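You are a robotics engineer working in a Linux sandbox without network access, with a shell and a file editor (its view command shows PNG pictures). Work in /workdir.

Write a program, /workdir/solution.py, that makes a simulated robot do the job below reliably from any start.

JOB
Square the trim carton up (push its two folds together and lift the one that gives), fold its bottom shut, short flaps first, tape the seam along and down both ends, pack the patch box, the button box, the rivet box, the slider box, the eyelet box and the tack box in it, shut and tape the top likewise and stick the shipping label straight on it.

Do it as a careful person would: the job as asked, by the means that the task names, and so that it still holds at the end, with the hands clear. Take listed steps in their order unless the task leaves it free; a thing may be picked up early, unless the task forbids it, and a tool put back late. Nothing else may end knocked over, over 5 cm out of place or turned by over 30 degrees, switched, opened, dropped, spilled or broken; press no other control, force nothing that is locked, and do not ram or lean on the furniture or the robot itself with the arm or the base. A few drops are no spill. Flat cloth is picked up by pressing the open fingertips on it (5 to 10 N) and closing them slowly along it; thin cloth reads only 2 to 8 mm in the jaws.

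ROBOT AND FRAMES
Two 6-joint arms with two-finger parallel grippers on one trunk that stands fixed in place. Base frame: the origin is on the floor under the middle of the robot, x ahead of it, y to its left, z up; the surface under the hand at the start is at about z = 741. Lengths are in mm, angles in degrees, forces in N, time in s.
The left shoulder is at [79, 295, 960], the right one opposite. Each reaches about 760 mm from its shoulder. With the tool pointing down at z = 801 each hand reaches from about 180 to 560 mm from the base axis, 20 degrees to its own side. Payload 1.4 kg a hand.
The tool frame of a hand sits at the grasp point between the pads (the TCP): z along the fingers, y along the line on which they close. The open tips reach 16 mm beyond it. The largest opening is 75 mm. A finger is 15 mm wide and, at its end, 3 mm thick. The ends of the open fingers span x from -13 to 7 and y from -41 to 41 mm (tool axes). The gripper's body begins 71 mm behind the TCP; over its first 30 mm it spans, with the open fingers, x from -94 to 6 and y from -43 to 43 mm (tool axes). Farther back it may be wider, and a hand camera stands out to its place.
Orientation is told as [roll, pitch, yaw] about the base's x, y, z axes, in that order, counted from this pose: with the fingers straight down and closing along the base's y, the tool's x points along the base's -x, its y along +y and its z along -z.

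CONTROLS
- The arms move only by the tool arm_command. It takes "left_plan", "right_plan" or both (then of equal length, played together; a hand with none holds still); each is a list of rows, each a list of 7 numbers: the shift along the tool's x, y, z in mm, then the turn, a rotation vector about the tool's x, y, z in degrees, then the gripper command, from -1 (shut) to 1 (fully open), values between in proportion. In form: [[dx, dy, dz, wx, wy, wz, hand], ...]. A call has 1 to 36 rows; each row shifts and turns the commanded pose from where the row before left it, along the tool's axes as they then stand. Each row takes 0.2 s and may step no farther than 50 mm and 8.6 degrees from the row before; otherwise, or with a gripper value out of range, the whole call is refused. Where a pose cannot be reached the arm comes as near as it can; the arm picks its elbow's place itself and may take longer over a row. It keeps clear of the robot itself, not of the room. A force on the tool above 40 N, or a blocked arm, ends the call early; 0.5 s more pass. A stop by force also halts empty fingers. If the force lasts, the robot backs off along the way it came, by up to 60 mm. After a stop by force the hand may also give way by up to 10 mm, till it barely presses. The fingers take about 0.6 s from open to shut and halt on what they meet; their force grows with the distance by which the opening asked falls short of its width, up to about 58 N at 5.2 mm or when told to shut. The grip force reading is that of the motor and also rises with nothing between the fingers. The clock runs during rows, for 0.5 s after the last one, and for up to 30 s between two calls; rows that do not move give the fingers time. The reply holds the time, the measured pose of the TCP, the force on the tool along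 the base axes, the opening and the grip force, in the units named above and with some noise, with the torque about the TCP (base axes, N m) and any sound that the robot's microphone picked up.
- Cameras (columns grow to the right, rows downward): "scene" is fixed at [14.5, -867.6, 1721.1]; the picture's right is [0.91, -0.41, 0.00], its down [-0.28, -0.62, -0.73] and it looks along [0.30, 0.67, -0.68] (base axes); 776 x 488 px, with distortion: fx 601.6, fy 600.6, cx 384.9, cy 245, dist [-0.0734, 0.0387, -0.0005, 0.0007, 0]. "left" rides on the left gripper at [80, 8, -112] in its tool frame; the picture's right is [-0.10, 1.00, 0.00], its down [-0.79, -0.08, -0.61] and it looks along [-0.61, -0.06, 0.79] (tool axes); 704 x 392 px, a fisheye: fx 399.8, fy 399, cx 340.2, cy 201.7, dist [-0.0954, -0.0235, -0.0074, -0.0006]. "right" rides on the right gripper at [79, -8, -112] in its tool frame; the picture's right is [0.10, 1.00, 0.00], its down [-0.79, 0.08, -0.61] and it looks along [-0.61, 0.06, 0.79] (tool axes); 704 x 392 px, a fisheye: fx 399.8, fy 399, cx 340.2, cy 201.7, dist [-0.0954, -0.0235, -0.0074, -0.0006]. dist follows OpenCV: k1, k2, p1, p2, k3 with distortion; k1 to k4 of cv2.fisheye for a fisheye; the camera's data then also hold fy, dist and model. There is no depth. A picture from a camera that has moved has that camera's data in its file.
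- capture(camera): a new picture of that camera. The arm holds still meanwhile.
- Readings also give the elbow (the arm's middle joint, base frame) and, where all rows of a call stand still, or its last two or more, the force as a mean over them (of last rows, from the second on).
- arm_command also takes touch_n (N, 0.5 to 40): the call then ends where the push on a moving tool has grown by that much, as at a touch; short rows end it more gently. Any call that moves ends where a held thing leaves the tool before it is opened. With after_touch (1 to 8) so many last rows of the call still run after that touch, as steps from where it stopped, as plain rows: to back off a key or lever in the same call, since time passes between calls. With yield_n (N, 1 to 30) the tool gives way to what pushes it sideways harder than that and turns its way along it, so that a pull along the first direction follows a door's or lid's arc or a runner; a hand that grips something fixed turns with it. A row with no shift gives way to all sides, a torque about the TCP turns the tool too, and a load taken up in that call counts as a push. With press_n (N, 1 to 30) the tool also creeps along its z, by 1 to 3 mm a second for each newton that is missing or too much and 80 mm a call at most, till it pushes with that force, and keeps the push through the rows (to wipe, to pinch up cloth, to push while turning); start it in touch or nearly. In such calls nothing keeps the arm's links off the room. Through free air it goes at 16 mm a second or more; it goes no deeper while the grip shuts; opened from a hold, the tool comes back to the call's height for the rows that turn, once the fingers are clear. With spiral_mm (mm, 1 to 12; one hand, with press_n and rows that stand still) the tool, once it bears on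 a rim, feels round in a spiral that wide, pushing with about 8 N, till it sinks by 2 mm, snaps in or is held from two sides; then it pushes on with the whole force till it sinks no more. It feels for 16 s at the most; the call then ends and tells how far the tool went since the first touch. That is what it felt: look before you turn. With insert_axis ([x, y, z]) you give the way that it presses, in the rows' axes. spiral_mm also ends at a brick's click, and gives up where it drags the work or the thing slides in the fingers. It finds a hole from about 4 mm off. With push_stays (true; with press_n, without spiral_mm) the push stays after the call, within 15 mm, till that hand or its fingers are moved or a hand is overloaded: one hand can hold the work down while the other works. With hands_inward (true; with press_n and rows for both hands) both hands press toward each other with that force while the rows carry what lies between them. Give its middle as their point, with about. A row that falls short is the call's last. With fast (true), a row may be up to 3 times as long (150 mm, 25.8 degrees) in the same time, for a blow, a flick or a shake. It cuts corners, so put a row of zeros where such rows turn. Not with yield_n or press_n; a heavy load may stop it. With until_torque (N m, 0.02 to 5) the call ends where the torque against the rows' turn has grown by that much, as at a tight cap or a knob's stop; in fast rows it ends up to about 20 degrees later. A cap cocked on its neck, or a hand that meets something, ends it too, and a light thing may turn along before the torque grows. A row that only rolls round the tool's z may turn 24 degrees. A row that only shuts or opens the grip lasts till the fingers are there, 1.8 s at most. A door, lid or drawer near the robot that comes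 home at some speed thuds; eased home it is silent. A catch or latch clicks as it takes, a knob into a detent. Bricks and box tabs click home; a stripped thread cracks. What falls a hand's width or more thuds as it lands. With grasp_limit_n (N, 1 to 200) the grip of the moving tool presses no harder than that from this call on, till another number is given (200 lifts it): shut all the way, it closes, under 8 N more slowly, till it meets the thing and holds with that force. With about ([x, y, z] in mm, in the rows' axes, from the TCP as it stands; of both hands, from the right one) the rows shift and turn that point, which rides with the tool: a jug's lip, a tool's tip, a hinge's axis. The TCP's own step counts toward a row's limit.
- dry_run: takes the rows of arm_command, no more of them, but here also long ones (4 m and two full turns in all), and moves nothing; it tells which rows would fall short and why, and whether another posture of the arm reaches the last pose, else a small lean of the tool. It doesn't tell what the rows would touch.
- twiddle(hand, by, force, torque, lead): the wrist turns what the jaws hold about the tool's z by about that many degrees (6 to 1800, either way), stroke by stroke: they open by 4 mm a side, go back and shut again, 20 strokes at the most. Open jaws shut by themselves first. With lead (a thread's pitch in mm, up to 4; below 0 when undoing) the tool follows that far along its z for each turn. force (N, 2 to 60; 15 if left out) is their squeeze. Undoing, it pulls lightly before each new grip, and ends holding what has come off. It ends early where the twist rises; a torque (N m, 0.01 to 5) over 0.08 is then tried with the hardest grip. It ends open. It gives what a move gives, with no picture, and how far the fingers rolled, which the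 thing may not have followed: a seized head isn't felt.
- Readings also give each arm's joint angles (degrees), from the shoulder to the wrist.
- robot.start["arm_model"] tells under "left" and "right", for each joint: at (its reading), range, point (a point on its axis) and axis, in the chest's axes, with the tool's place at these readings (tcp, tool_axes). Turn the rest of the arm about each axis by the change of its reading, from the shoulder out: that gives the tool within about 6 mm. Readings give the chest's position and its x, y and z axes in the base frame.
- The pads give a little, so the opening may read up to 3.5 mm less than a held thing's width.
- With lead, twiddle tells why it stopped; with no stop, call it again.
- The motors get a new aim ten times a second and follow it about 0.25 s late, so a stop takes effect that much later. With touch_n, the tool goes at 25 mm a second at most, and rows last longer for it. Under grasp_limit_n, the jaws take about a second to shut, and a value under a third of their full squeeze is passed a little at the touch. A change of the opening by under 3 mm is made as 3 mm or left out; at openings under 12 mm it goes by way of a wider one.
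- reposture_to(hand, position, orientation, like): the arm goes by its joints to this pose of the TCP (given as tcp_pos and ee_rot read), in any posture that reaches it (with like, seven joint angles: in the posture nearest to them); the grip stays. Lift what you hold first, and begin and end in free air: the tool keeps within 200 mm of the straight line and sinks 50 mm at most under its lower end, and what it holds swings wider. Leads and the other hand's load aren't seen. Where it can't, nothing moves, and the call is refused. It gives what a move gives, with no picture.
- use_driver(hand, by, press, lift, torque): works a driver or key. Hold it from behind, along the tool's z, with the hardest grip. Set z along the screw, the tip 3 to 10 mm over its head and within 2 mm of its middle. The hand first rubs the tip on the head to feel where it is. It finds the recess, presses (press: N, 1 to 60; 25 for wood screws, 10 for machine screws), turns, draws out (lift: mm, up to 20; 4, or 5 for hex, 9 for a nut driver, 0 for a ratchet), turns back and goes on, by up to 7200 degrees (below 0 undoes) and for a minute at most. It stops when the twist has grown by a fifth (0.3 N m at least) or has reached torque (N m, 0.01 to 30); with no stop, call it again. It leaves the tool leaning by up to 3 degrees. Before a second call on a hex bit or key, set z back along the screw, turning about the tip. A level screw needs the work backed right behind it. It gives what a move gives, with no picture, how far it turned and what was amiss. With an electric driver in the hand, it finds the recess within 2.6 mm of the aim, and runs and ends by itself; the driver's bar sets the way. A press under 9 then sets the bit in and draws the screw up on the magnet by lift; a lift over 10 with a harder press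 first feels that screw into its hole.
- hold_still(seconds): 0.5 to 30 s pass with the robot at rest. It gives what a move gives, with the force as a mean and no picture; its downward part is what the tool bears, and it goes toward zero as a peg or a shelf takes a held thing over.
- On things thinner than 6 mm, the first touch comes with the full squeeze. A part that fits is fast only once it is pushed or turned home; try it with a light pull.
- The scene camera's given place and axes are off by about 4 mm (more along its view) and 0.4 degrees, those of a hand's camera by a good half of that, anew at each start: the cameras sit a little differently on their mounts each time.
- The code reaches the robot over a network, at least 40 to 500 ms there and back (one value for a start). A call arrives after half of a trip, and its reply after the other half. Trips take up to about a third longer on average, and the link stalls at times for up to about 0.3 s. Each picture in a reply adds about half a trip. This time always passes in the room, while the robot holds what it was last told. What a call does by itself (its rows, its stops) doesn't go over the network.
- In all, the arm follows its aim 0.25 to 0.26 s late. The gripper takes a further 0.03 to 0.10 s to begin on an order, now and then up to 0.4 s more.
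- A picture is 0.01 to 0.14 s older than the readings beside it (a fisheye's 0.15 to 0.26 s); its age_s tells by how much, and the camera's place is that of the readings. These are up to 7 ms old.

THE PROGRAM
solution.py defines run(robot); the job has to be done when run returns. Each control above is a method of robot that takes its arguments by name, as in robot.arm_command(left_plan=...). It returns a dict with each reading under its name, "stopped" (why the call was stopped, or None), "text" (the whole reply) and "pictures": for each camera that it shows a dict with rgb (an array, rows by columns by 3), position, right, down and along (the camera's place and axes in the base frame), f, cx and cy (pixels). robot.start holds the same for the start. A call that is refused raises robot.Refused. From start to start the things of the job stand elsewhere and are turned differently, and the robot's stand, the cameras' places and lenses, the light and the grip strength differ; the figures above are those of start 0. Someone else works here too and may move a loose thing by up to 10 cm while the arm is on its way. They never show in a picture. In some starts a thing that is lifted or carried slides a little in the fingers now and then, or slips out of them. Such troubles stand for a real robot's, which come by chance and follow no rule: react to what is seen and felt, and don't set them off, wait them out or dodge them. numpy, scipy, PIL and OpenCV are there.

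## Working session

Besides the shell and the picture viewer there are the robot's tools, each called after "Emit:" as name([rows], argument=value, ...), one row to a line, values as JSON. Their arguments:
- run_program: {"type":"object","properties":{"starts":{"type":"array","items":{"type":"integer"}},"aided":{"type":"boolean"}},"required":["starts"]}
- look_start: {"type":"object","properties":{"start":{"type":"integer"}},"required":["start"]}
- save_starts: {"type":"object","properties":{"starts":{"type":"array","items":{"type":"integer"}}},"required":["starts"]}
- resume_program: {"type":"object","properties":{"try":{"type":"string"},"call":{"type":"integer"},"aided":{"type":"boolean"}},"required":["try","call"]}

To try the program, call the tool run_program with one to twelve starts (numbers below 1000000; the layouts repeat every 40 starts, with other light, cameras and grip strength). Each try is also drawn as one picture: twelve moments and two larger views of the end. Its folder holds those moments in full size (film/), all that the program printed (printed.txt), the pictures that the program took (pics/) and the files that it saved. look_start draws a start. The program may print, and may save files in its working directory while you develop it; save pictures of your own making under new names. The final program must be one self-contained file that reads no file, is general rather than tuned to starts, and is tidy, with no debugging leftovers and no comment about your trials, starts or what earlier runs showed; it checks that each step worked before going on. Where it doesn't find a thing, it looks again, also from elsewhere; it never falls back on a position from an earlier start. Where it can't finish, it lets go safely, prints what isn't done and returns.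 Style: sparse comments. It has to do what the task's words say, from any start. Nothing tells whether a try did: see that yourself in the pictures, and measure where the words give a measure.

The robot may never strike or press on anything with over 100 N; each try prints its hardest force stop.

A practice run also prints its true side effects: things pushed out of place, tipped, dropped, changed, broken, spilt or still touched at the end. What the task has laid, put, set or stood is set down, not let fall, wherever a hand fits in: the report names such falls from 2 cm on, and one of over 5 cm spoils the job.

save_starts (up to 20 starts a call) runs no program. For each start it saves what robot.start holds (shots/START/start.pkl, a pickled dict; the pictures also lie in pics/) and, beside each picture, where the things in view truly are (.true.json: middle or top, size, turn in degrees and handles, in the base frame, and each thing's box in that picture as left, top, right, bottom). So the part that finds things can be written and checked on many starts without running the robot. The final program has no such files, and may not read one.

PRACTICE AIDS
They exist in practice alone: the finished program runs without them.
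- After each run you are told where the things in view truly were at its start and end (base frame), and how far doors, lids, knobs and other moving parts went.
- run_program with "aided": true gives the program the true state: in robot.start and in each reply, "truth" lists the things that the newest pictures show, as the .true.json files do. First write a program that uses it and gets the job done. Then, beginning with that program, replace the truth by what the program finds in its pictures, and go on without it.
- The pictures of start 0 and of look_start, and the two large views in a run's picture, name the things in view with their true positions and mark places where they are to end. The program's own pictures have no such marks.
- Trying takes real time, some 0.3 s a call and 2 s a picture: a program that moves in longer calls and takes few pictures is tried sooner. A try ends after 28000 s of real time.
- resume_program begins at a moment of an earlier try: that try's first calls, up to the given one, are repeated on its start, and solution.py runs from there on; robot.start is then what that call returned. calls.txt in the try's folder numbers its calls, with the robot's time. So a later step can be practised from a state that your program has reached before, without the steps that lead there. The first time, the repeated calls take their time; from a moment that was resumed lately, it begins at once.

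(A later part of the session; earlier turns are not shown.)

View /workdir/tmp/m.png

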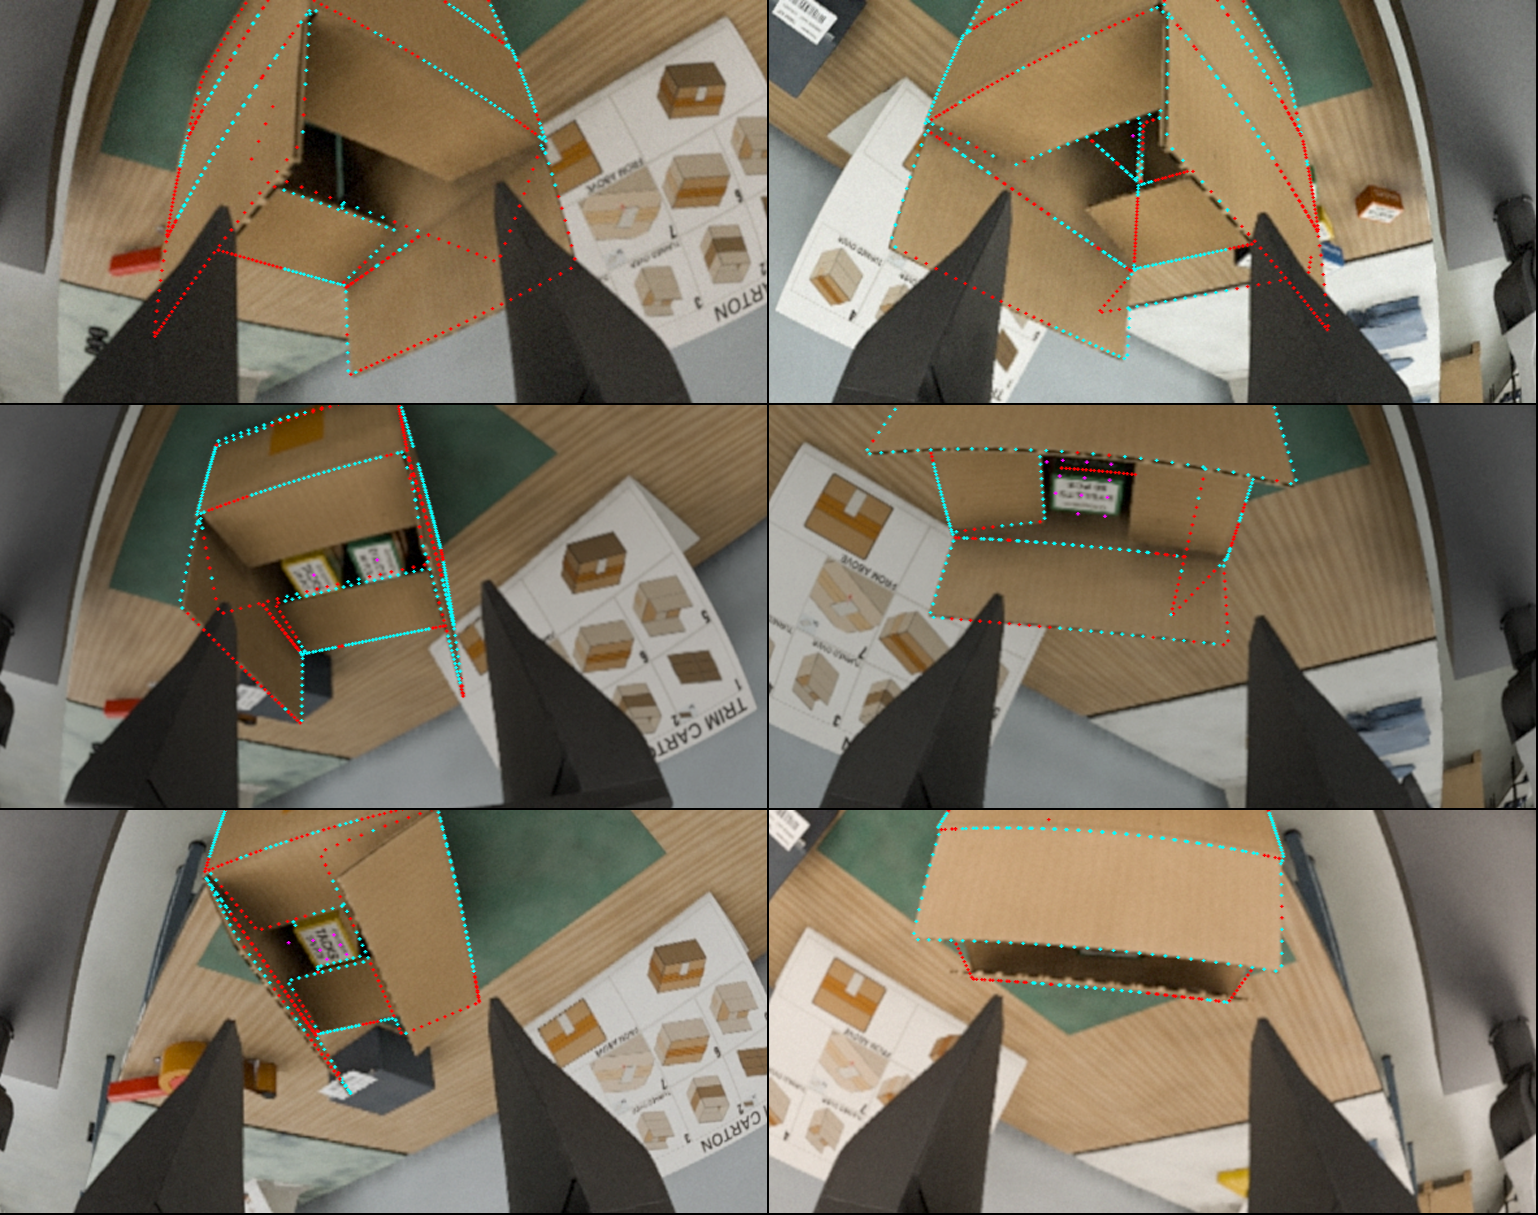

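```bash
cd /workdir/tmp; cat > c2.py <<'E'
from lib import *
import multiprocessing as mp
cv2.setNumThreads(1)
A=np.arange(-7,7.1,1); 
def one(f):
    k,vs,(g,*_)=load(f); T=true_carton(seen(vs),g); out={}
    if T is None or T.err>4: return out
    if T.end[2]<-.5: T=T.other_end()
    sh=carton_shape(T).settled(vs,(1.5,.6))[1]; T=Carton(sh.centre,sh.R,T.shear,T.flaps); pan=T.panels()
    for k in range(8):
        c,R,h=pan[k]; outn=R[:,2]*(-1 if k<4 else 1)
        if k>=4:
            inw=pan[k-4][1][:,2]; a=T.flaps[k-4]; outn=-inw*cos(a)+T.end*sin(a)
        st=('wall' if k<4 else 'flap%d'%(0 if T.flaps[k-4]<20 else 50 if T.flaps[k-4]<70 else 90))+('L','S')[k%2]
        if k<4: st+='%d'%(0 if T.flaps[k]<20 else 50 if T.flaps[k]<70 else 90)
        for nm,i,way in (('side',0,1),('side',0,-1),('tip',1,1)):
            P=c+R[:,i]*h[i]*way+np.outer(np.linspace(-.9,.9,14),R[:,1-i]*h[1-i])
            for v in vs:
                Q=P[~hidden(v.p,P,pan)]
                if not len(Q): continue
                du,dv=(v.project(Q+R[:,1-i])-v.project(Q)).T; L=np.round(np.arctan2(dv,du)/math.pi*BINS)%BINS
                off=(A[:,None,None]*R[:,i]*way+A[None,:,None]*outn).reshape(-1,1,3)
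                e=evidence(v,1,(Q+off-v.p)@v.R,L); n=(evidence(v,1,((Q-v.p)@v.R)[None],LAYER['any'])>.5).sum()
                key=st+' '+nm+(' out' if (v.p-c)@outn>0 else ' in')
                o=out.setdefault(key,[0,0]); o[0]+=e.sum(1).reshape(len(A),-1); o[1]+=n
    return out
R=mp.Pool(2).map(one,cartons('081*')[::2],1); S={}
for r in R:
    for k,(e,n) in r.items(): o=S.setdefault(k,[0,0]); o[0]+=e; o[1]+=n
ims=[]
for k in sorted(S):
    e,n=S[k]
    if n<200: continue
    e=e/n; i,j=np.unravel_index(e.argmax(),e.shape); print('%-22s n %5d at0 %.2f best %.2f along %d outward %d'%(k,n,e[7,7],e.max(),A[i],A[j]))
    im=cv2.resize(np.clip(e*400+60,0,255).astype(np.uint8),None,fx=10,fy=10,interpolation=cv2.INTER_NEAREST); im=np.dstack([im]*3); cv2.circle(im,(75,75),2,(255,0,0),-1); cv2.putText(im,k,(1,10),0,.38,(0,255,255)); ims.append(im)
save('m.png',ims,9)
E
export OMP_NUM_THREADS=1 OPENBLAS_NUM_THREADS=1; python3 c2.py
```

```text
flap0L side in         n  1939 at0 0.33 best 0.35 along -1 outward 0
flap0L side out        n  1636 at0 0.31 best 0.33 along 0 outward 1
flap0L tip in          n   888 at0 0.34 best 0.46 along 3 outward -2
flap0L tip out         n   890 at0 0.33 best 0.37 along 0 outward -1
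flap0S side in         n   851 at0 0.30 best 0.30 along 0 outward 1
flap0S side out        n  1207 at0 0.25 best 0.30 along 0 outward 2
flap0S tip in          n   616 at0 0.38 best 0.42 along 1 outward 0
flap0S tip out         n   585 at0 0.30 best 0.30 along 1 outward 1
flap50L side in        n   274 at0 0.33 best 0.40 along -2 outward -2
flap50L side out       n  1027 at0 0.32 best 0.32 along 0 outward -1
flap50L tip out        n   545 at0 0.30 best 0.47 along 2 outward -1
flap90L side out       n  2591 at0 0.27 best 0.29 along 0 outward 2
flap90L tip out        n  1361 at0 -0.12 best -0.02 along -7 outward -7
flap90S side out       n  2067 at0 0.08 best 0.10 along -2 outward 3
flap90S tip out        n   978 at0 0.23 best 0.49 along 3 outward 1
wallL0 side in         n  1843 at0 0.33 best 0.35 along 1 outward 0
wallL0 side out        n  1679 at0 0.23 best 0.25 along 0 outward 1
wallL0 tip in          n   972 at0 0.15 best 0.16 along 3 outward -4
wallL0 tip out         n  1105 at0 0.16 best 0.17 along -2 outward -1
wallL50 side in        n   253 at0 0.29 best 0.31 along -2 outward 2
wallL50 side out       n   342 at0 0.31 best 0.32 along 1 outward 0
wallL50 tip in         n   326 at0 0.29 best 0.35 along -4 outward 3
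wallL50 tip out        n   252 at0 0.31 best 0.35 along 2 outward 2
wallL90 side in        n   573 at0 0.34 best 0.39 along 1 outward 0
wallL90 side out       n   868 at0 0.31 best 0.31 along 0 outward 0
wallL90 tip in         n   517 at0 0.33 best 0.34 along -2 outward 2
wallL90 tip out        n   609 at0 0.27 best 0.28 along -1 outward 0
wallS0 side in         n  1354 at0 0.26 best 0.26 along 0 outward 1
wallS0 side out        n  1058 at0 0.31 best 0.33 along 1 outward 0
wallS0 tip in          n   385 at0 0.31 best 0.31 along -1 outward 1
wallS0 tip out         n   617 at0 0.15 best 0.24 along -2 outward 1
wallS90 side in        n  1366 at0 0.34 best 0.35 along 0 outward 1
wallS90 side out       n  1748 at0 0.28 best 0.30 along 1 outward 1
wallS90 tip in         n   749 at0 0.37 best 0.38 along -1 outward 1
wallS90 tip out        n  1187 at0 0.06 best 0.08 along 2 outward 2
```

View /workdir/tmp/m.png

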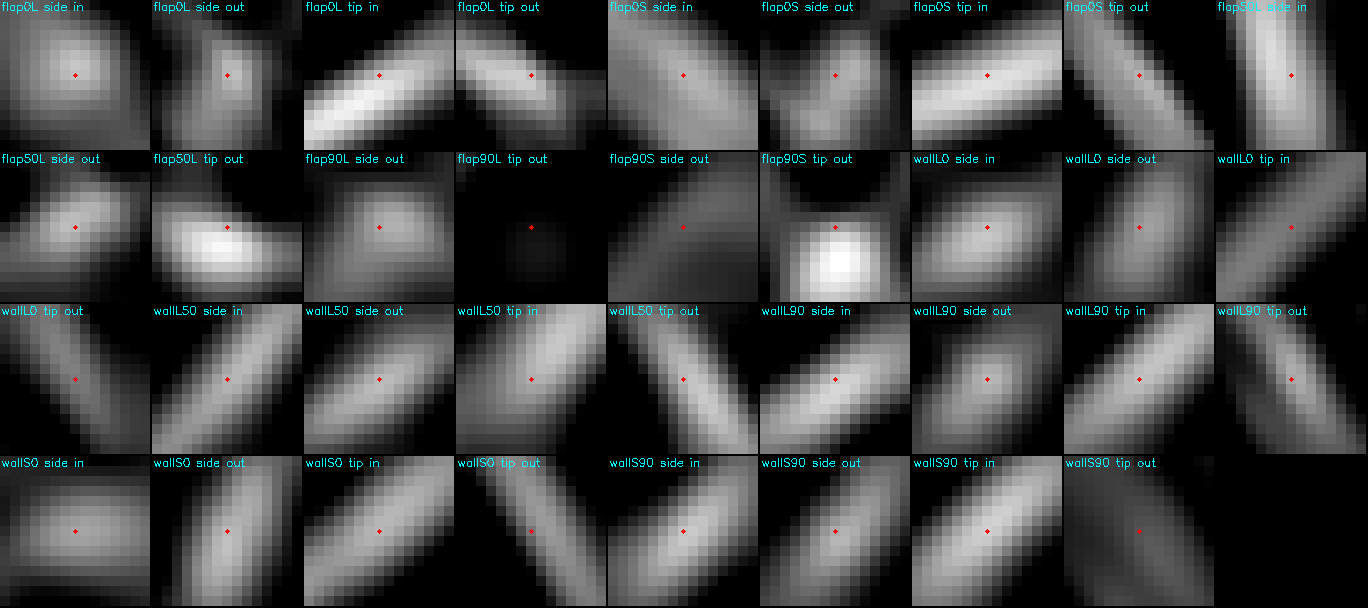

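```bash
cd /workdir; grep -n "FLAP" src/*.py devlib.py | cut -c1-150; cat > tmp/e.py <<'E'
from ed import *
f='src/d_see.py'
sub('src/b_shapes.py','LONG, SHORT, FLAP, BOARD = 121.5, 86.5, 84.0, 1.75\nHINGE = (50.5, 47.0, 50.5, 47.0)','LONG, SHORT, BOARD = 121.5, 86.5, 1.75\nHINGE, FLAP = (50.5, 47.0, 50.5, 47.0), (85.0, 87.5, 85.0, 87.5)')
sub('src/b_shapes.py','up * FLAP / 2, (half - 3, FLAP / 2, BOARD)','up * FLAP[i] / 2, (half - 3, FLAP[i] / 2, BOARD)')
sub(f,'''        shape.fill(panel, "card", 1, 3)
''','''        outward = unit(panel[0] - carton.centre) * (k < 4 or carton.flaps[k - 4] > 80)
        shape.fill((panel[0] + outward * 2, *panel[1:]), "card", 1, 3)
''')
sub(f,'dil=1, blur=1.0, cost=0.1','dil=3, blur=1.0, cost=0.25')
E
cd tmp; python3 e.py;export OMP_NUM_THREADS=1 OPENBLAS_NUM_THREADS=1; time python3 tc.py '*' 1
```

```text
src/b_shapes.py:5:LONG, SHORT, FLAP, BOARD = 121.5, 86.5, 84.0, 1.75
src/b_shapes.py:48:                flaps[k] = block(self.centre + out + way * HINGE[i] + up * FLAP / 2, (half - 3, FLAP / 2, BOARD),
057:3:156 e 1,10,1 yaw -1.2 sh -6 fl 0,0,-1,0 sup 10,0,90 C 378,0,877 yaw 1 up 0,-1,100 sh 88 fl 0,0,1,0 g 4,0
058:1:102 e 8,57,-2 yaw 0.1 sh 0 fl 0,0,0,0 sup 15,-15,67 C 329,-113,749 yaw -7 up -1,-100,1 sh 2 fl 0,0,0,0 g 14,95
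058:18:116 e -3,48,-2 yaw 0.5 sh 0 fl 0,0,0,0 sup 18,0,75 C 373,-43,749 yaw 2 up -1,-100,-1 sh 2 fl 0,0,0,0 g -2,72
058:7:146 e 1,-31,-2 yaw -0.1 sh 0 fl 0,0,0,0 sup 16,-10,75 C 380,46,748 yaw 0 up 0,-100,-1 sh 2 fl 0,0,0,0 g 27,-79
059:10:172 e 8,3,-1 yaw 0.7 sh 0 fl 0,0,0,0 sup 28,0,76 C 408,-87,748 yaw -0 up 0,-100,0 sh 2 fl 0,0,0,0 g 2,32
059:10:192 e 5,-2,-1 yaw 0.4 sh 0 fl 0,0,0,0 sup 35,0,74 C 405,-105,748 yaw -1 up 0,-100,0 sh 2 fl 0,0,0,0 g -5,-5
059:10:233 e 6,-2,0 yaw -0.1 sh -0 fl 0,0,0,0 sup 27,-2,74 C 386,-147,808 yaw -2 up 1,-100,0 sh 48 fl 0,0,0,0 g 18,7
059:10:256 e 4,4,0 yaw -0.3 sh -2 fl 0,0,0,0 sup 20,0,69 C 384,-92,830 yaw -1 up 0,-100,0 sh 87 fl 0,0,0,0 g 4,10
060:12:222 e -33,33,0 yaw -67.5 sh 18 fl 0,76,-1,4 sup 1,-4,90 C 461,-20,877 yaw 65 up 0,0,100 sh 63 fl 0,1,1,1 g -87,10
060:7:288 e -213,138,1 yaw -19.5 sh 3 fl 37,0,70,0 sup -5,-47,66 C 582,-236,877 yaw 70 up 0,-93,37 sh 88 fl 53,92,4,92 g -163,178
061:12:261 e -63,7,0 yaw -44.3 sh 19 fl 0,71,0,75 sup 0,-4,82 C 454,-22,877 yaw 58 up 0,0,100 sh 63 fl 0,1,0,1 g -80,13
061:12:312 e -6,-13,0 yaw -8.9 sh 8 fl 53,0,4,0 sup 10,0,67 C 380,14,877 yaw 68 up 0,0,100 sh 63 fl 1,-1,1,1 g 25,-69
063:12:244 e -5,-2,0 yaw 0.6 sh -3 fl 0,0,0,0 sup 24,-11,25 C 385,-11,877 yaw 12 up 0,0,100 sh 78 fl 0,1,0,1 g -1,0
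063:12:257 e -3,-5,0 yaw 0.5 sh -1 fl 0,0,0,0 sup 27,-5,22 C 384,-14,877 yaw 14 up 0,0,100 sh 78 fl 0,1,0,1 g 1,3
063:12:270 e -1,-3,0 yaw -1.5 sh 0 fl 0,0,1,0 sup 27,-2,31 C 395,-13,877 yaw 21 up 0,0,100 sh 72 fl 0,1,-1,1 g -11,-1
064:12:260 e -3,1,0 yaw -1.0 sh -4 fl 0,0,0,0 sup 22,-3,19 C 355,-21,877 yaw 1 up 0,0,100 sh 79 fl 0,1,0,1 g 1,2
064:12:293 e -5,2,0 yaw -0.7 sh -1 fl 0,0,0,0 sup 33,-3,15 C 341,-25,877 yaw -2 up 0,0,100 sh 83 fl 0,1,0,1 g 8,2
064:12:315 e -2,5,1 yaw -0.8 sh 4 fl 0,0,0,0 sup 17,-2,18 C 333,-28,877 yaw 2 up 0,0,100 sh 80 fl 0,1,0,1 g 6,2
064:12:326 e -3,-4,1 yaw 0.6 sh 6 fl 0,0,0,0 sup 24,0,22 C 304,-27,877 yaw 17 up 0,-1,100 sh 70 fl 0,1,0,1 g 29,-1
068:12:632 e 0,1,1 yaw -0.2 sh 1 fl 0,-58,-1,-2 sup 26,-4,78 C 402,-68,793 yaw 50 up 0,0,100 sh 92 fl 0,94,1,97 g 3,3
076:18:108 e 0,-4,1 yaw -0.4 sh 2 fl 0,0,0,0 sup 27,0,56 C 331,-43,807 yaw 1 up 0,-100,0 sh 46 fl 0,0,0,0 g -3,1
081:0:507 e 0,1,1 yaw 0.2 sh 0 fl 0,-59,0,0 sup 28,-1,75 C 403,-35,793 yaw 49 up 0,0,100 sh 92 fl 0,92,0,96 g 2,1
081:10:512 e 0,-1,1 yaw 0.0 sh 0 fl 0,-53,0,-2 sup 27,-2,79 C 401,-61,793 yaw 49 up 0,0,100 sh 92 fl 0,94,0,96 g 4,0
081:13:706 e 1,1,1 yaw -0.5 sh -1 fl 21,0,-2,0 sup 24,-6,64 C 392,-21,793 yaw 50 up 0,0,100 sh 92 fl 54,96,24,97 g 2,0
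081:14:528 e 1,2,1 yaw 0.0 sh 0 fl 0,-56,0,-1 sup 24,-2,79 C 401,-65,793 yaw 49 up 0,0,100 sh 92 fl 0,93,0,97 g 4,0
081:4:351 e 3,2,1 yaw 0.8 sh -5 fl 0,0,1,0 sup 18,0,92 C 388,30,793 yaw -16 up -1,0,100 sh 92 fl 1,1,0,0 g 4,5
081:6:261 e 55,-69,0 yaw -21.7 sh -3 fl 48,1,31,1 sup -3,-7,69 C 309,-37,877 yaw 72 up 0,0,100 sh 88 fl 0,92,4,70 g 98,-24
081:6:325 e -23,-142,1 yaw -24.7 sh 2 fl 58,0,85,0 sup -1,-14,72 C 362,154,877 yaw 111 up 0,1,100 sh 88 fl -1,92,3,71 g -53,-191
081:9:600 e 3,-1,1 yaw -0.9 sh 1 fl 0,-2,0,-44 sup 23,-5,88 C 386,28,793 yaw -16 up 0,0,100 sh 92 fl 0,95,-1,96 g 1,4
081:9:710 e 0,-1,1 yaw -0.5 sh 0 fl 12,0,4,0 sup 31,-4,64 C 401,-10,793 yaw 50 up 0,0,100 sh 92 fl 54,95,30,96 g 3,1
081:9:770 e 1,-2,1 yaw -0.7 sh -1 fl 13,0,2,0 sup 31,-3,65 C 399,-11,793 yaw 51 up 0,0,100 sh 92 fl 54,95,28,96 g 2,1
081:9:827 e 38,-39,1 yaw -1.3 sh 2 fl 32,0,1,3 sup 12,-14,49 C 318,52,793 yaw 43 up 0,0,100 sh 92 fl 43,95,25,93 g 81,-63
428 t 1.5 pos [ 1.5  3.  56.5] yaw [ 0.3  0.7 16.7] sup -5,22,29,-47,-6,0,15,55,76
real	5m21.998s
user	10m18.909s
sys	0m14.166s
```

```bash
cd /workdir/tmp; python3 v3.py label 12 4 1 '081*' m2.png; cat > p2.py <<'E'
from lib import *
def ortho(views,o,R,xs,ys,z):
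    X,Y=np.meshgrid(xs,ys,indexing='ij'); P=o+np.dstack([X,Y,X*0+z])@R.T; L=[]
    for v in views:
        im=v.sample(P).astype(np.float32)*v.gain; ok=(v.sample(P,finger_mask(v))>0)&(((P-v.p)@v.R[:,2])>0); im[~ok]=np.nan; L.append(im)
    return np.array(L)
def med(L):
    n=(~np.isnan(L[...,0])).sum(0); L=np.sort(L,0); return np.nan_to_num(np.take_along_axis(L,np.maximum(n-1,0)[None,...,None]//2,0)[0])
def grid(im,xs,ys,st=20):
    im=np.clip(im,0,255).astype(np.uint8).copy()
    for i,x in enumerate(xs):
        for j,y in enumerate(ys):
            if x%st==0 and y%st==0: cv2.circle(im,(j,i),2 if x==y==0 else 1,(0,255,255) if x and y else (255,0,255),-1)
    return im
if __name__=='__main__':
  ims=[]; vs=[]; L={z:[] for z in (12,26)}
  xs=np.arange(200,-140,-.5); ys=np.arange(100,-70,-.5)
  for f in list(surveys().values())+sorted(glob.glob('/workdir/runs/081*/see_*_gun.pkl'))[::3]:
    _,vs,_=load(f)
    for v in vs:
        t=v.truth.get('red tape gun')
        if t and t.get('tilt',0)<3:
            R=rz(t['yaw']); o=V(*t['handles'][0])+R@V(65,0,0)
            if v.p[2]-o[2]>.75*norm(v.p-o):
                for z in L: L[z].append(ortho([v],o,R,xs,ys,z)[0])
  print(len(L[12])); ims+=[grid(med(np.array(l)),xs,ys) for l in L.values()]
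  xs=np.arange(80,-160,-.5); ys=np.arange(100,-100,-.5); L=[]
  for f in surveys().values():
    _,vs,_=load(f); t=seen(vs)['shipping label']; o=V(*t['centre']); R=rz(wrap(t["yaw"] + 90, 180) + 180)
    L+=[ortho([v],o,R,xs,ys,0)[0] for v in vs if 'shipping label' in v.truth]
  ims.append(grid(med(np.array(L)),xs,ys))
  xs=np.arange(45,-45,-.25); ys=np.arange(35,-35,-.25)
  for n in ('patch box','tack box'):
    L=[]
    for f in sorted(glob.glob('/workdir/runs/081*/see_*_box.pkl'))[::2]:
        _,(v,),(m,g)=load(f); t=v.truth.get(m)
        if m==n and t and t['tilt']<2: L.append(ortho([v],V(*t['centre']),rz(t['yaw']),xs,ys,BOXES[n][2]/2)[0])
    ims.append(grid(med(np.array(L)),xs,ys,5))
  save('m.png',ims)
E
python3 p2.py
```

```text
bash: 18996 Killed                     python3 p2.py
```

View /workdir/tmp/m.png

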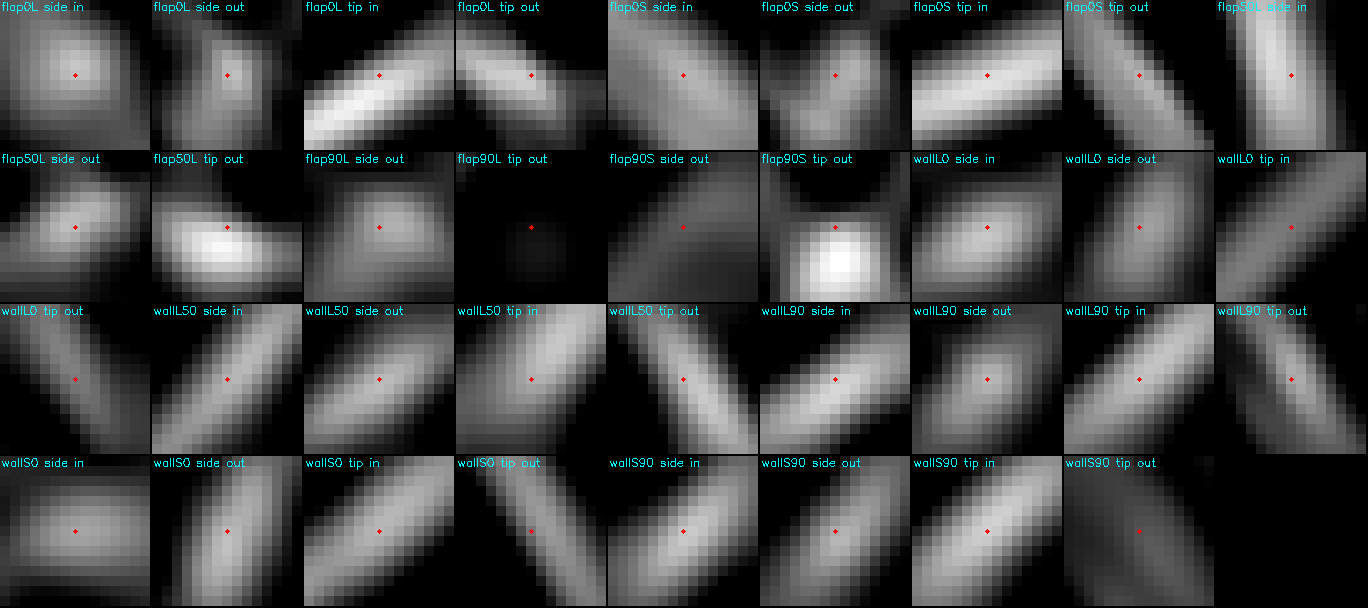

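View /workdir/tmp/m2.png

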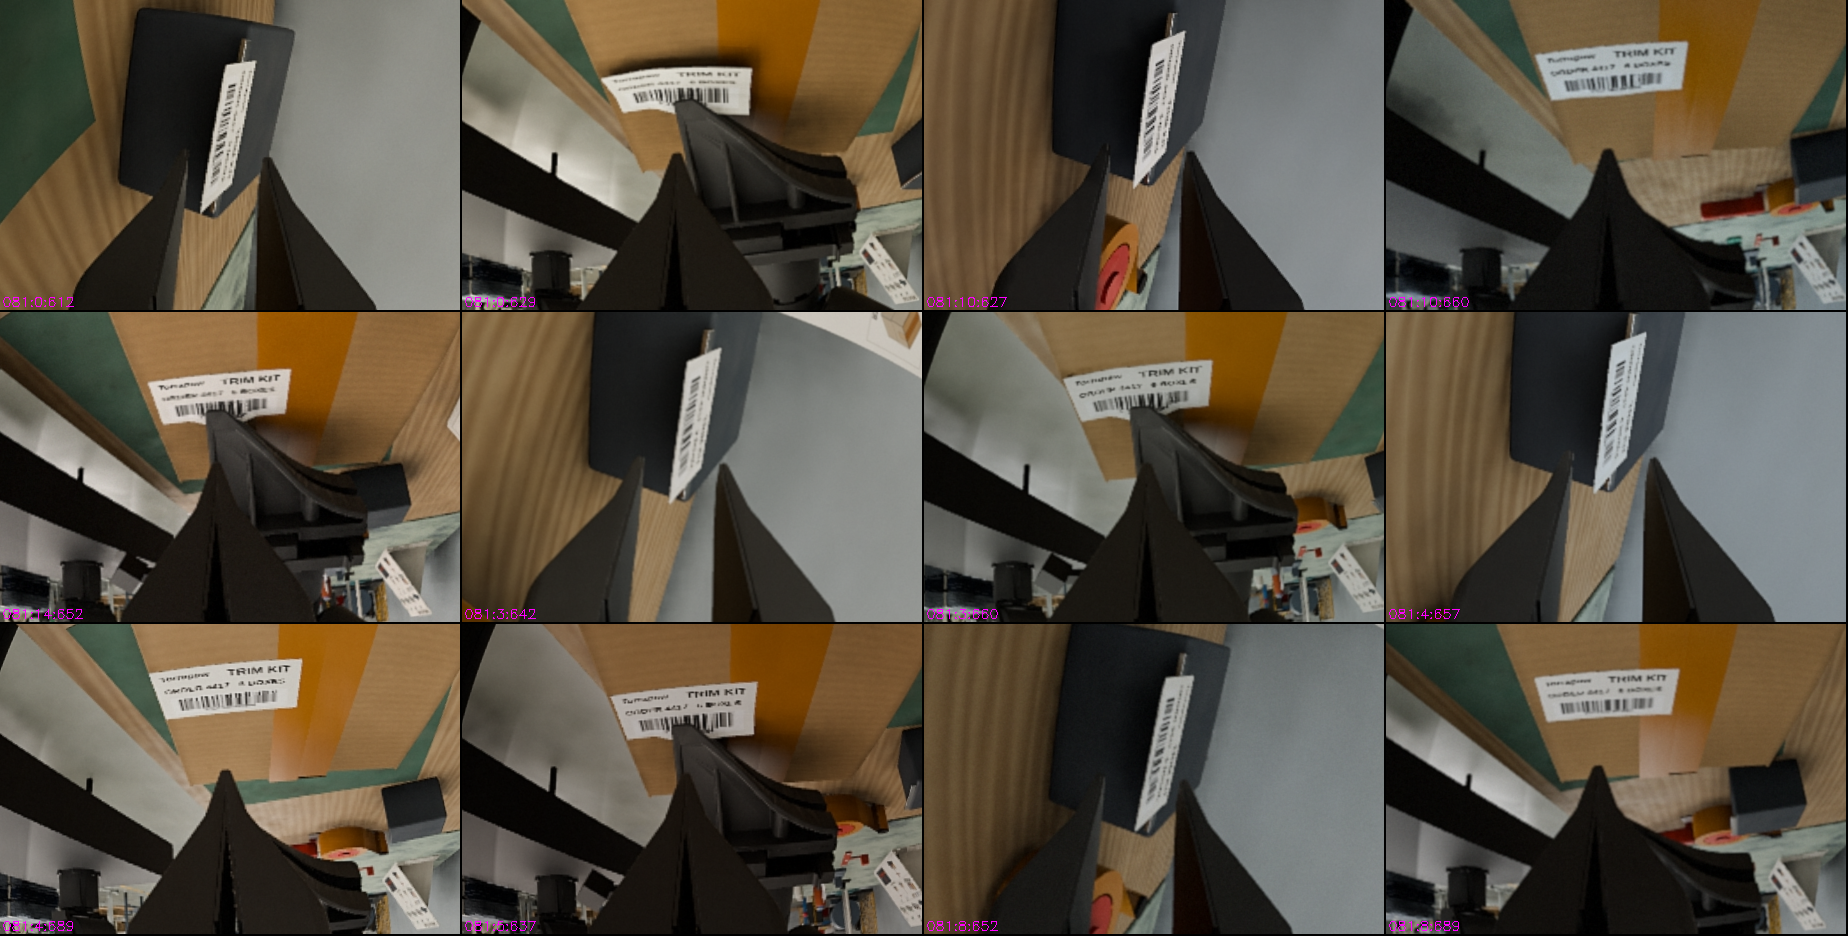

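```bash
cd /workdir/tmp; free -m | head -2; sed -i 's/for f in list(surveys().values())+sorted/for f in list(surveys().values())[:8]+sorted/; s/\[::3\]:/[::5]:/; s/for f in surveys().values():/for f in list(surveys().values())[:7]:/; s/ims+=\[grid(med(np.array(l)),xs,ys) for l in L.values()\]/ims+=[grid(med(np.array(l)),xs,ys) for l in L.values()]; del L/; s/im\[~ok\]=np.nan; L.append(im)/im[~ok]=np.nan; L.append(im.astype(np.float16))/' p2.py; python3 p2.py
```

```text
               total        used        free      shared  buff/cache   available
Mem:            3984         265        3801          13          82        3719
22
```

View /workdir/tmp/m.png

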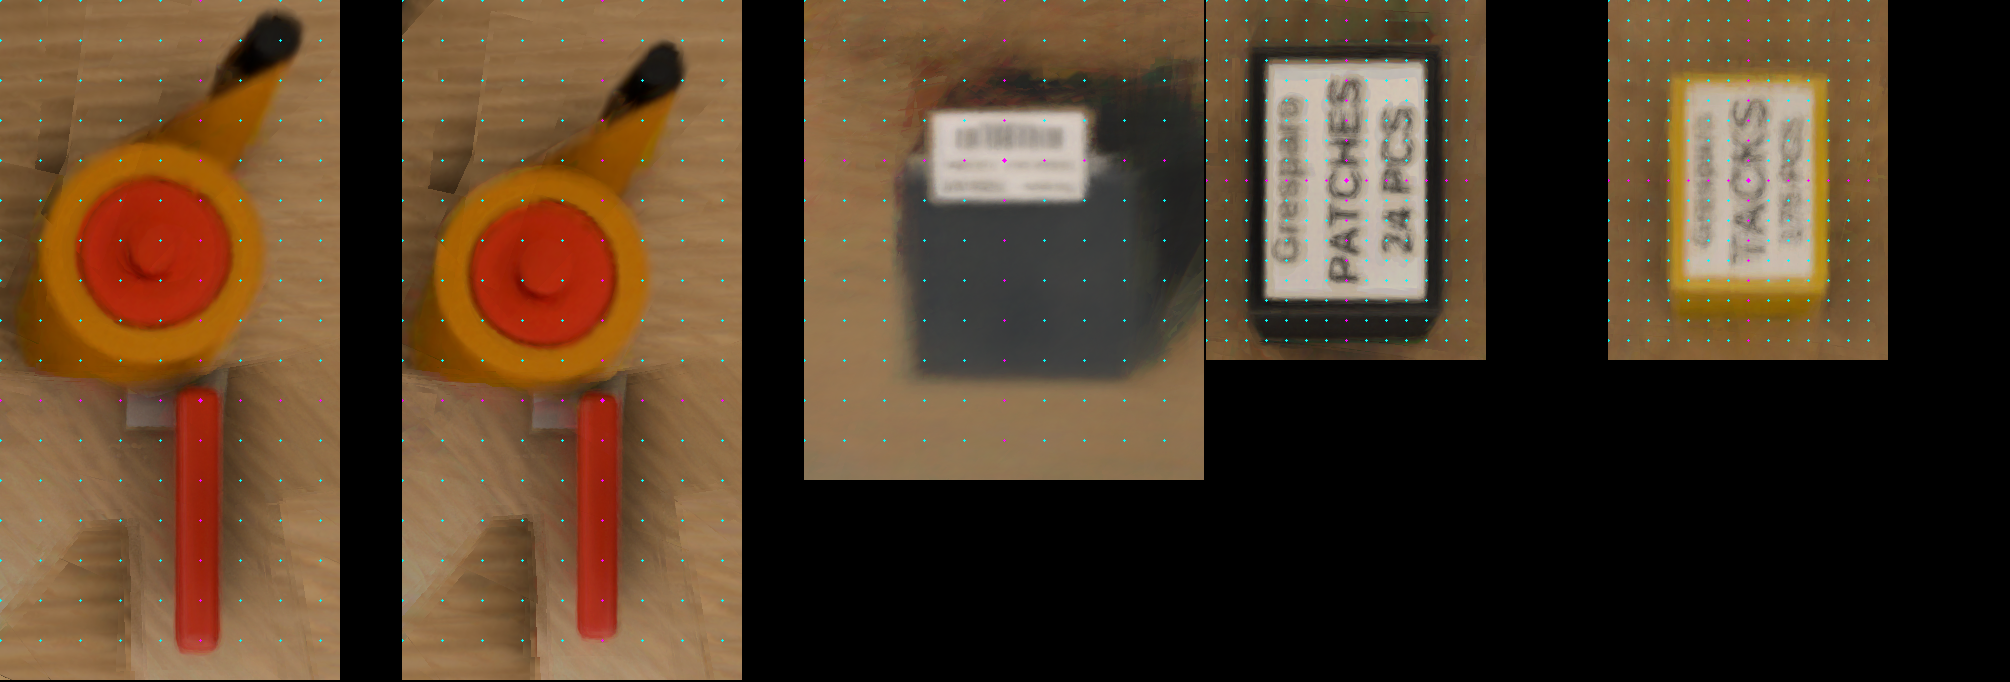

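```bash
cd /workdir; cat >> src/d_see.py <<'E'


# ---------------------------------------------------------------- seeing the other things

def showing(views, point):
    """The pictures that show a point."""
    return [view for view in views if evidence(view, 0, ((point - view.p) @ view.R)[None, None], LAYER["any"]) > 0.3]


def painted(views, paint, spots):
    """At each of a grid of spots, roughly the share of the pictures that show a paint there."""
    found, seen = (sum(np.maximum(evidence(view, 0, np.float32((spots - view.p) @ view.R), LAYER[name]), 0) for view in views) for name in (paint, "any"))
    return np.float32(found / (seen + 0.5))


def level_grid(z, step=5):
    return np.stack(np.broadcast_arrays(np.arange(150, 901, step)[:, None], np.arange(-950, 801, step), z), -1)


def blobs(views, paint, z, size, table, count=4):
    """The likeliest places of a patch of paint, about size across, at a height over the table."""
    spots = level_grid(z)
    share = painted(views, paint, spots)
    heat = (blur(share, size / 18) - 0.8 * blur(share, size / 6)) * table.under(spots, 20)
    peaks = np.argwhere((heat == cv2.dilate(heat, np.ones((7, 7)))) & (heat > 0.02))
    return [spots[i, j] for i, j in sorted(peaks, key=lambda k: -heat[k[0], k[1]])[:count]]


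def sure(shape, views, edges, paint):
    """Whether the pictures bear a fitted shape out."""
    found = shape.support(views)
    note("   support %s" % np.round(V(*found) * 100))
    return found[0] > edges and found[1] > paint and found[2] > 0.2


def box_shape(name, place, R, spacing=5):
    """R's last column points out of the label."""
    half = BOXES[name] / 2
    centre = V(*place[:2], TABLE - 0.5 + np.abs(R[2]) @ half)
    sheets, label = faces(block(centre, half, R)), block(centre + R[:, 2] * half[2], half * V(0.88, 0.8, 0), R)
    shape = Shape(centre, R, spacing, sheets)
    for k, sheet in enumerate(sheets):
        shape.outline(sheet, 0.6)
        if k != 4:
            shape.fill(sheet, BOX_PAINT[name], 0.5)
    shape.outline(label)
    shape.fill(label, "white", 0.3)
    shape.outline(block(label[0], half * V(0.94, 0.9, 0), R), 0.3, BOX_PAINT[name])
    return shape


def box_of(name, shape):
    """The block, with its longer level side first, that a fitted box fills."""
    up = np.abs(shape.R[2]).argmax()
    order = [i for i in range(3) if i != up] + [up]
    return block(V(*shape.centre[:2], TABLE + BOXES[name][up] / 2), BOXES[name][order] / 2, rz(heading(shape.R[:, order[0]])))


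def box_stances(name, box):
    """The ways in which a box can fill a block."""
    _, R, half = box
    tilt = np.eye(3) if half[2] == BOXES[name][2] / 2 else turn(EX, 90) if half[2] == BOXES[name][1] / 2 else np.column_stack([EZ, EX, EY])
    return [R @ flip @ tilt for flip in (np.eye(3), turn(EX, 180))]


def fit_box(views, name, guess):
    shapes = [box_shape(name, guess[0], R) for R in box_stances(name, guess)]
    shape = locate(shapes, views, square(15, 2.5), np.arange(-20, 21, 5), 4, (2.1, 1, 0.5))
    return box_of(name, shape) if sure(shape, views, 0.1, 0.1) else None


def find_box(views, name, table, tipped=True):
    tilts = (np.eye(3), turn(EX, 180), turn(EX, 90), turn(EX, -90), turn(EY, 90), turn(EY, -90))[:6 if tipped else 1]
    fits = []
    for spot in blobs(views, BOX_PAINT[name], TABLE + 16, 55, table):
        near = sorted(showing(views, spot), key=lambda view: norm(view.p - spot))[:6]
        if near:
            shape = locate([box_shape(name, spot, R, 8) for R in tilts], near, square(28, 4), np.arange(0, 180, 15), 6)
            score, shape = box_shape(name, shape.centre, shape.R).settled(near, (1, 0.5))
            fits.append((score / len(near) ** 0.5, (shape, near)))
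    return box_of(name, best(fits)[0]) if fits and sure(*best(fits), 0.1, 0.1) else None


def gun_shape(origin, R, spacing=6):
    handle = block(origin + R @ V(*K["hc"]), K["hh"], R)
    shape = Shape(origin, R, spacing, faces(handle))
    for sheet in faces(handle):
        shape.fill(sheet, "red", 0.4)
        shape.outline(sheet, 0.7)
    hub = origin + R @ V(*K["hub"])
    spokes = np.array([R @ V(cos(a), sin(a), 0) for a in np.arange(0, 360, 1.3 * spacing)])
    for radius, paint, weight in ((18, "red", 0.2), (31, "red", 0.4), (K["r1"], None, 1), (46, "tape", 0.4), (K["r2"], None, 0.7)):
        shape.dots(hub + spokes * radius, paint, weight, np.cross(EZ, spokes))
    return shape


def fit_gun(views, guess):
    shape = locate([gun_shape(*guess)], views, square(24, 3), np.arange(-12, 13, 3), 4, (2.1, 1, 0.5))
    return (shape.centre, shape.R) if sure(shape, views, 0.1, 0.1) else None


def find_gun(views, table):
    fits = []
    for spot in blobs(views, "red", GUN_HEIGHT + 26, 75, table):
        near = sorted(showing(views, spot), key=lambda view: norm(view.p - spot))[:6]
        if near:
            shapes = [gun_shape(V(*spot[:2], GUN_HEIGHT) - rz(yaw) @ V(*K["hub"][:2], 0), rz(yaw), 12) for yaw in range(0, 360, 8)]
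            shape = locate(shapes, near, square(16, 4), (0,), 4)
            score, shape = gun_shape(shape.centre, shape.R).settled(near, (1, 0.5))
            fits.append((score / len(near) ** 0.5, (shape, near)))
    return (best(fits)[0].centre, best(fits)[0].R) if fits and sure(*best(fits), 0.1, 0.1) else None


def label_shape(centre, R, feeder, spacing=5):
    sheet = block(centre + EZ * K["lz"], (LABEL[1] / 2, LABEL[0] / 2, 0), R)
    body = faces(block(centre + R @ V(*K["fc"]), K["fh"], R)) if feeder else []
    shape = Shape(centre, R, spacing, body + [sheet])
    shape.outline(sheet)
    shape.outline(block(sheet[0], sheet[2] - 3, R), 0.5, "white")
    for face in body:
        shape.outline(face, 0.25)
        shape.fill(face, "grey", 0.4, 3)
    return shape


def fit_label(views, guess, feeder=False):
    shape = locate([label_shape(*guess, feeder)], views, square(15, 2.5), np.arange(-9, 10, 3), 4, (2.1, 1, 0.5))
    return (shape.centre, shape.R) if sure(shape, views, 0.1, 0.1) else None


def find_label(views, table):
    fits = []
    for spot in blobs(views, "grey", FEEDER_TOP - 35, 120, table):
        near = sorted(showing(views, spot), key=lambda view: norm(view.p - spot))[:8]
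        if near:
            shapes = [label_shape(V(*spot[:2], FEEDER_TOP) + rz(yaw) @ EX * 58, rz(yaw), True, 10) for yaw in range(120, 241, 8)]
            shape = locate(shapes, near, square(45, 5), (0,), 4)
            score, shape = label_shape(shape.centre, shape.R, True).settled(near, (1, 0.5))
            fits.append((score / len(near) ** 0.5, (shape, near)))
    return (best(fits)[0].centre, best(fits)[0].R) if fits and sure(*best(fits), 0.1, 0.1) else None
E
cat > tmp/e.py <<'E'
from ed import *
f='src/d_see.py'
sub(f,'half=0)','half=0, hc=(-60,0,0), hh=(65,11,15), hub=(63,29,26), r1=37, r2=54, lz=0, fc=(-57,0,-38), fh=(55,55,36))')
between(f,'    def dots(','    def fill(','''    def dots(self, points, paint, weight=1.0, along=(0, 0, 0)):
        """Points of a paint, or with none, points on an edge that runs along."""
        rows = np.column_stack([points, np.broadcast_to(along, points.shape), np.tile([LAYER.get(paint, -1), weight], (len(points), 1))])
        self.rows = np.vstack([self.rows, rows])

    def outline(self, sheet, weight=1.0, paint=None):
        centre, R, half = sheet
        for i, way in itertools.product((0, 1), (1, -1)):
            self.dots(centre + R[:, i] * half[i] * way + np.outer(self.row(2 * half[1 - i]), R[:, 1 - i] * half[1 - i]), paint, weight, R[:, 1 - i])

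''')
E
cd tmp; python3 e.py; cat > c3.py <<'E'
from lib import *
cv2.setNumThreads(2)
def tune(data,make,keys,rounds=2):
    def tot(): return sum(make(*p).settled(vs,(.7,))[0] for vs,p in data)
    b=tot(); print(b)
    for st in (2,1)[:rounds]:
      for k in keys:
        for i in range(np.size(K[k])):
            for d in (st,-st):
                while True:
                    old=K[k]; K[k]=old+d if np.size(old)==1 else tuple(x+d*(j==i) for j,x in enumerate(old)); c=tot()
                    if c>b: b=c
                    else: K[k]=old; break
      print(b,{k:K[k] for k in keys})
if sys.argv[1]=='gun':
  data=[]
  for f in sorted(glob.glob('/workdir/runs/081*/see_*_gun.pkl'))[::3]+list(surveys().values())[:12]:
    _,vs,_=load(f); vs=[v for v in vs if 'red tape gun' in v.truth][:2]
    if vs:
        t=vs[0].truth['red tape gun']; R=rz(t['yaw']); o=V(*t['handles'][0])+R@V(65,0,0)
        if t['tilt']<3: data.append((vs,(V(*o[:2],GUN_HEIGHT),R)))
  print(len(data)); tune(data,gun_shape,('hc','hh','hub','r1','r2'))
else:
  data=[]
  for f in sorted(glob.glob('/workdir/runs/081*/see_*_label.pkl'))[::3]+list(surveys().values())[:12]:
    _,vs,_=load(f); vs=[v for v in vs if 'shipping label' in v.truth][:4]
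    if vs: t=vs[0].truth['shipping label']; data.append((vs,(V(*t['centre']),rz(wrap(t["yaw"] + 90, 180) + 180),True)))
  print(len(data),[d[1][0][2] for d in data]); tune(data,label_shape,('lz','fc','fh'))
E
export OMP_NUM_THREADS=1 OPENBLAS_NUM_THREADS=1; (python3 c3.py gun > o1.txt 2>&1 & python3 c3.py label > o2.txt 2>&1; wait); cat o1.txt o2.txt
cat > p3.py <<'E'
from lib import *
for s,f in surveys().items():
    _,vs,_=load(f)
    for n,t in seen(vs).items():
        if not any(k in n for k in ('carton','box','gun','label')): print(s,t)
_,vs,_=load(surveys()[1]); save('m.png',[cv2.resize(v.rgb,None,fx=.55,fy=.55,interpolation=cv2.INTER_AREA) for v in vs],5,0.8)
E
python3 p3.py | cut -c1-250
```

```text
42
2044.892443955684
2113.4533968687283 {'hc': (-60, 0, 0), 'hh': (65, 11, 13), 'hub': (61, 27, 26), 'r1': 35, 'r2': 52}
2172.4846332083193 {'hc': (-60, 0, 1), 'hh': (66, 12, 12), 'hub': (61, 27, 26), 'r1': 35, 'r2': 52}
19 [np.float64(815.0), np.float64(815.0), np.float64(815.0), np.float64(815.0), np.float64(815.0), np.float64(815.0), np.float64(815.0), np.float64(815.0), np.float64(815.0), np.float64(815.0), np.float64(815.0), np.float64(815.0), np.float64(815.0), np.float64(815.0), np.float64(815.0), np.float64(815.0), np.float64(815.0), np.float64(815.0), np.float64(815.0)]
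1507.2355765649286
2013.7872639746863 {'lz': -2, 'fc': (-63, -2, -40), 'fh': (57, 57, 34)}
2055.3423702527484 {'lz': -3, 'fc': (-62, -1, -40), 'fh': (57, 57, 34)}
```

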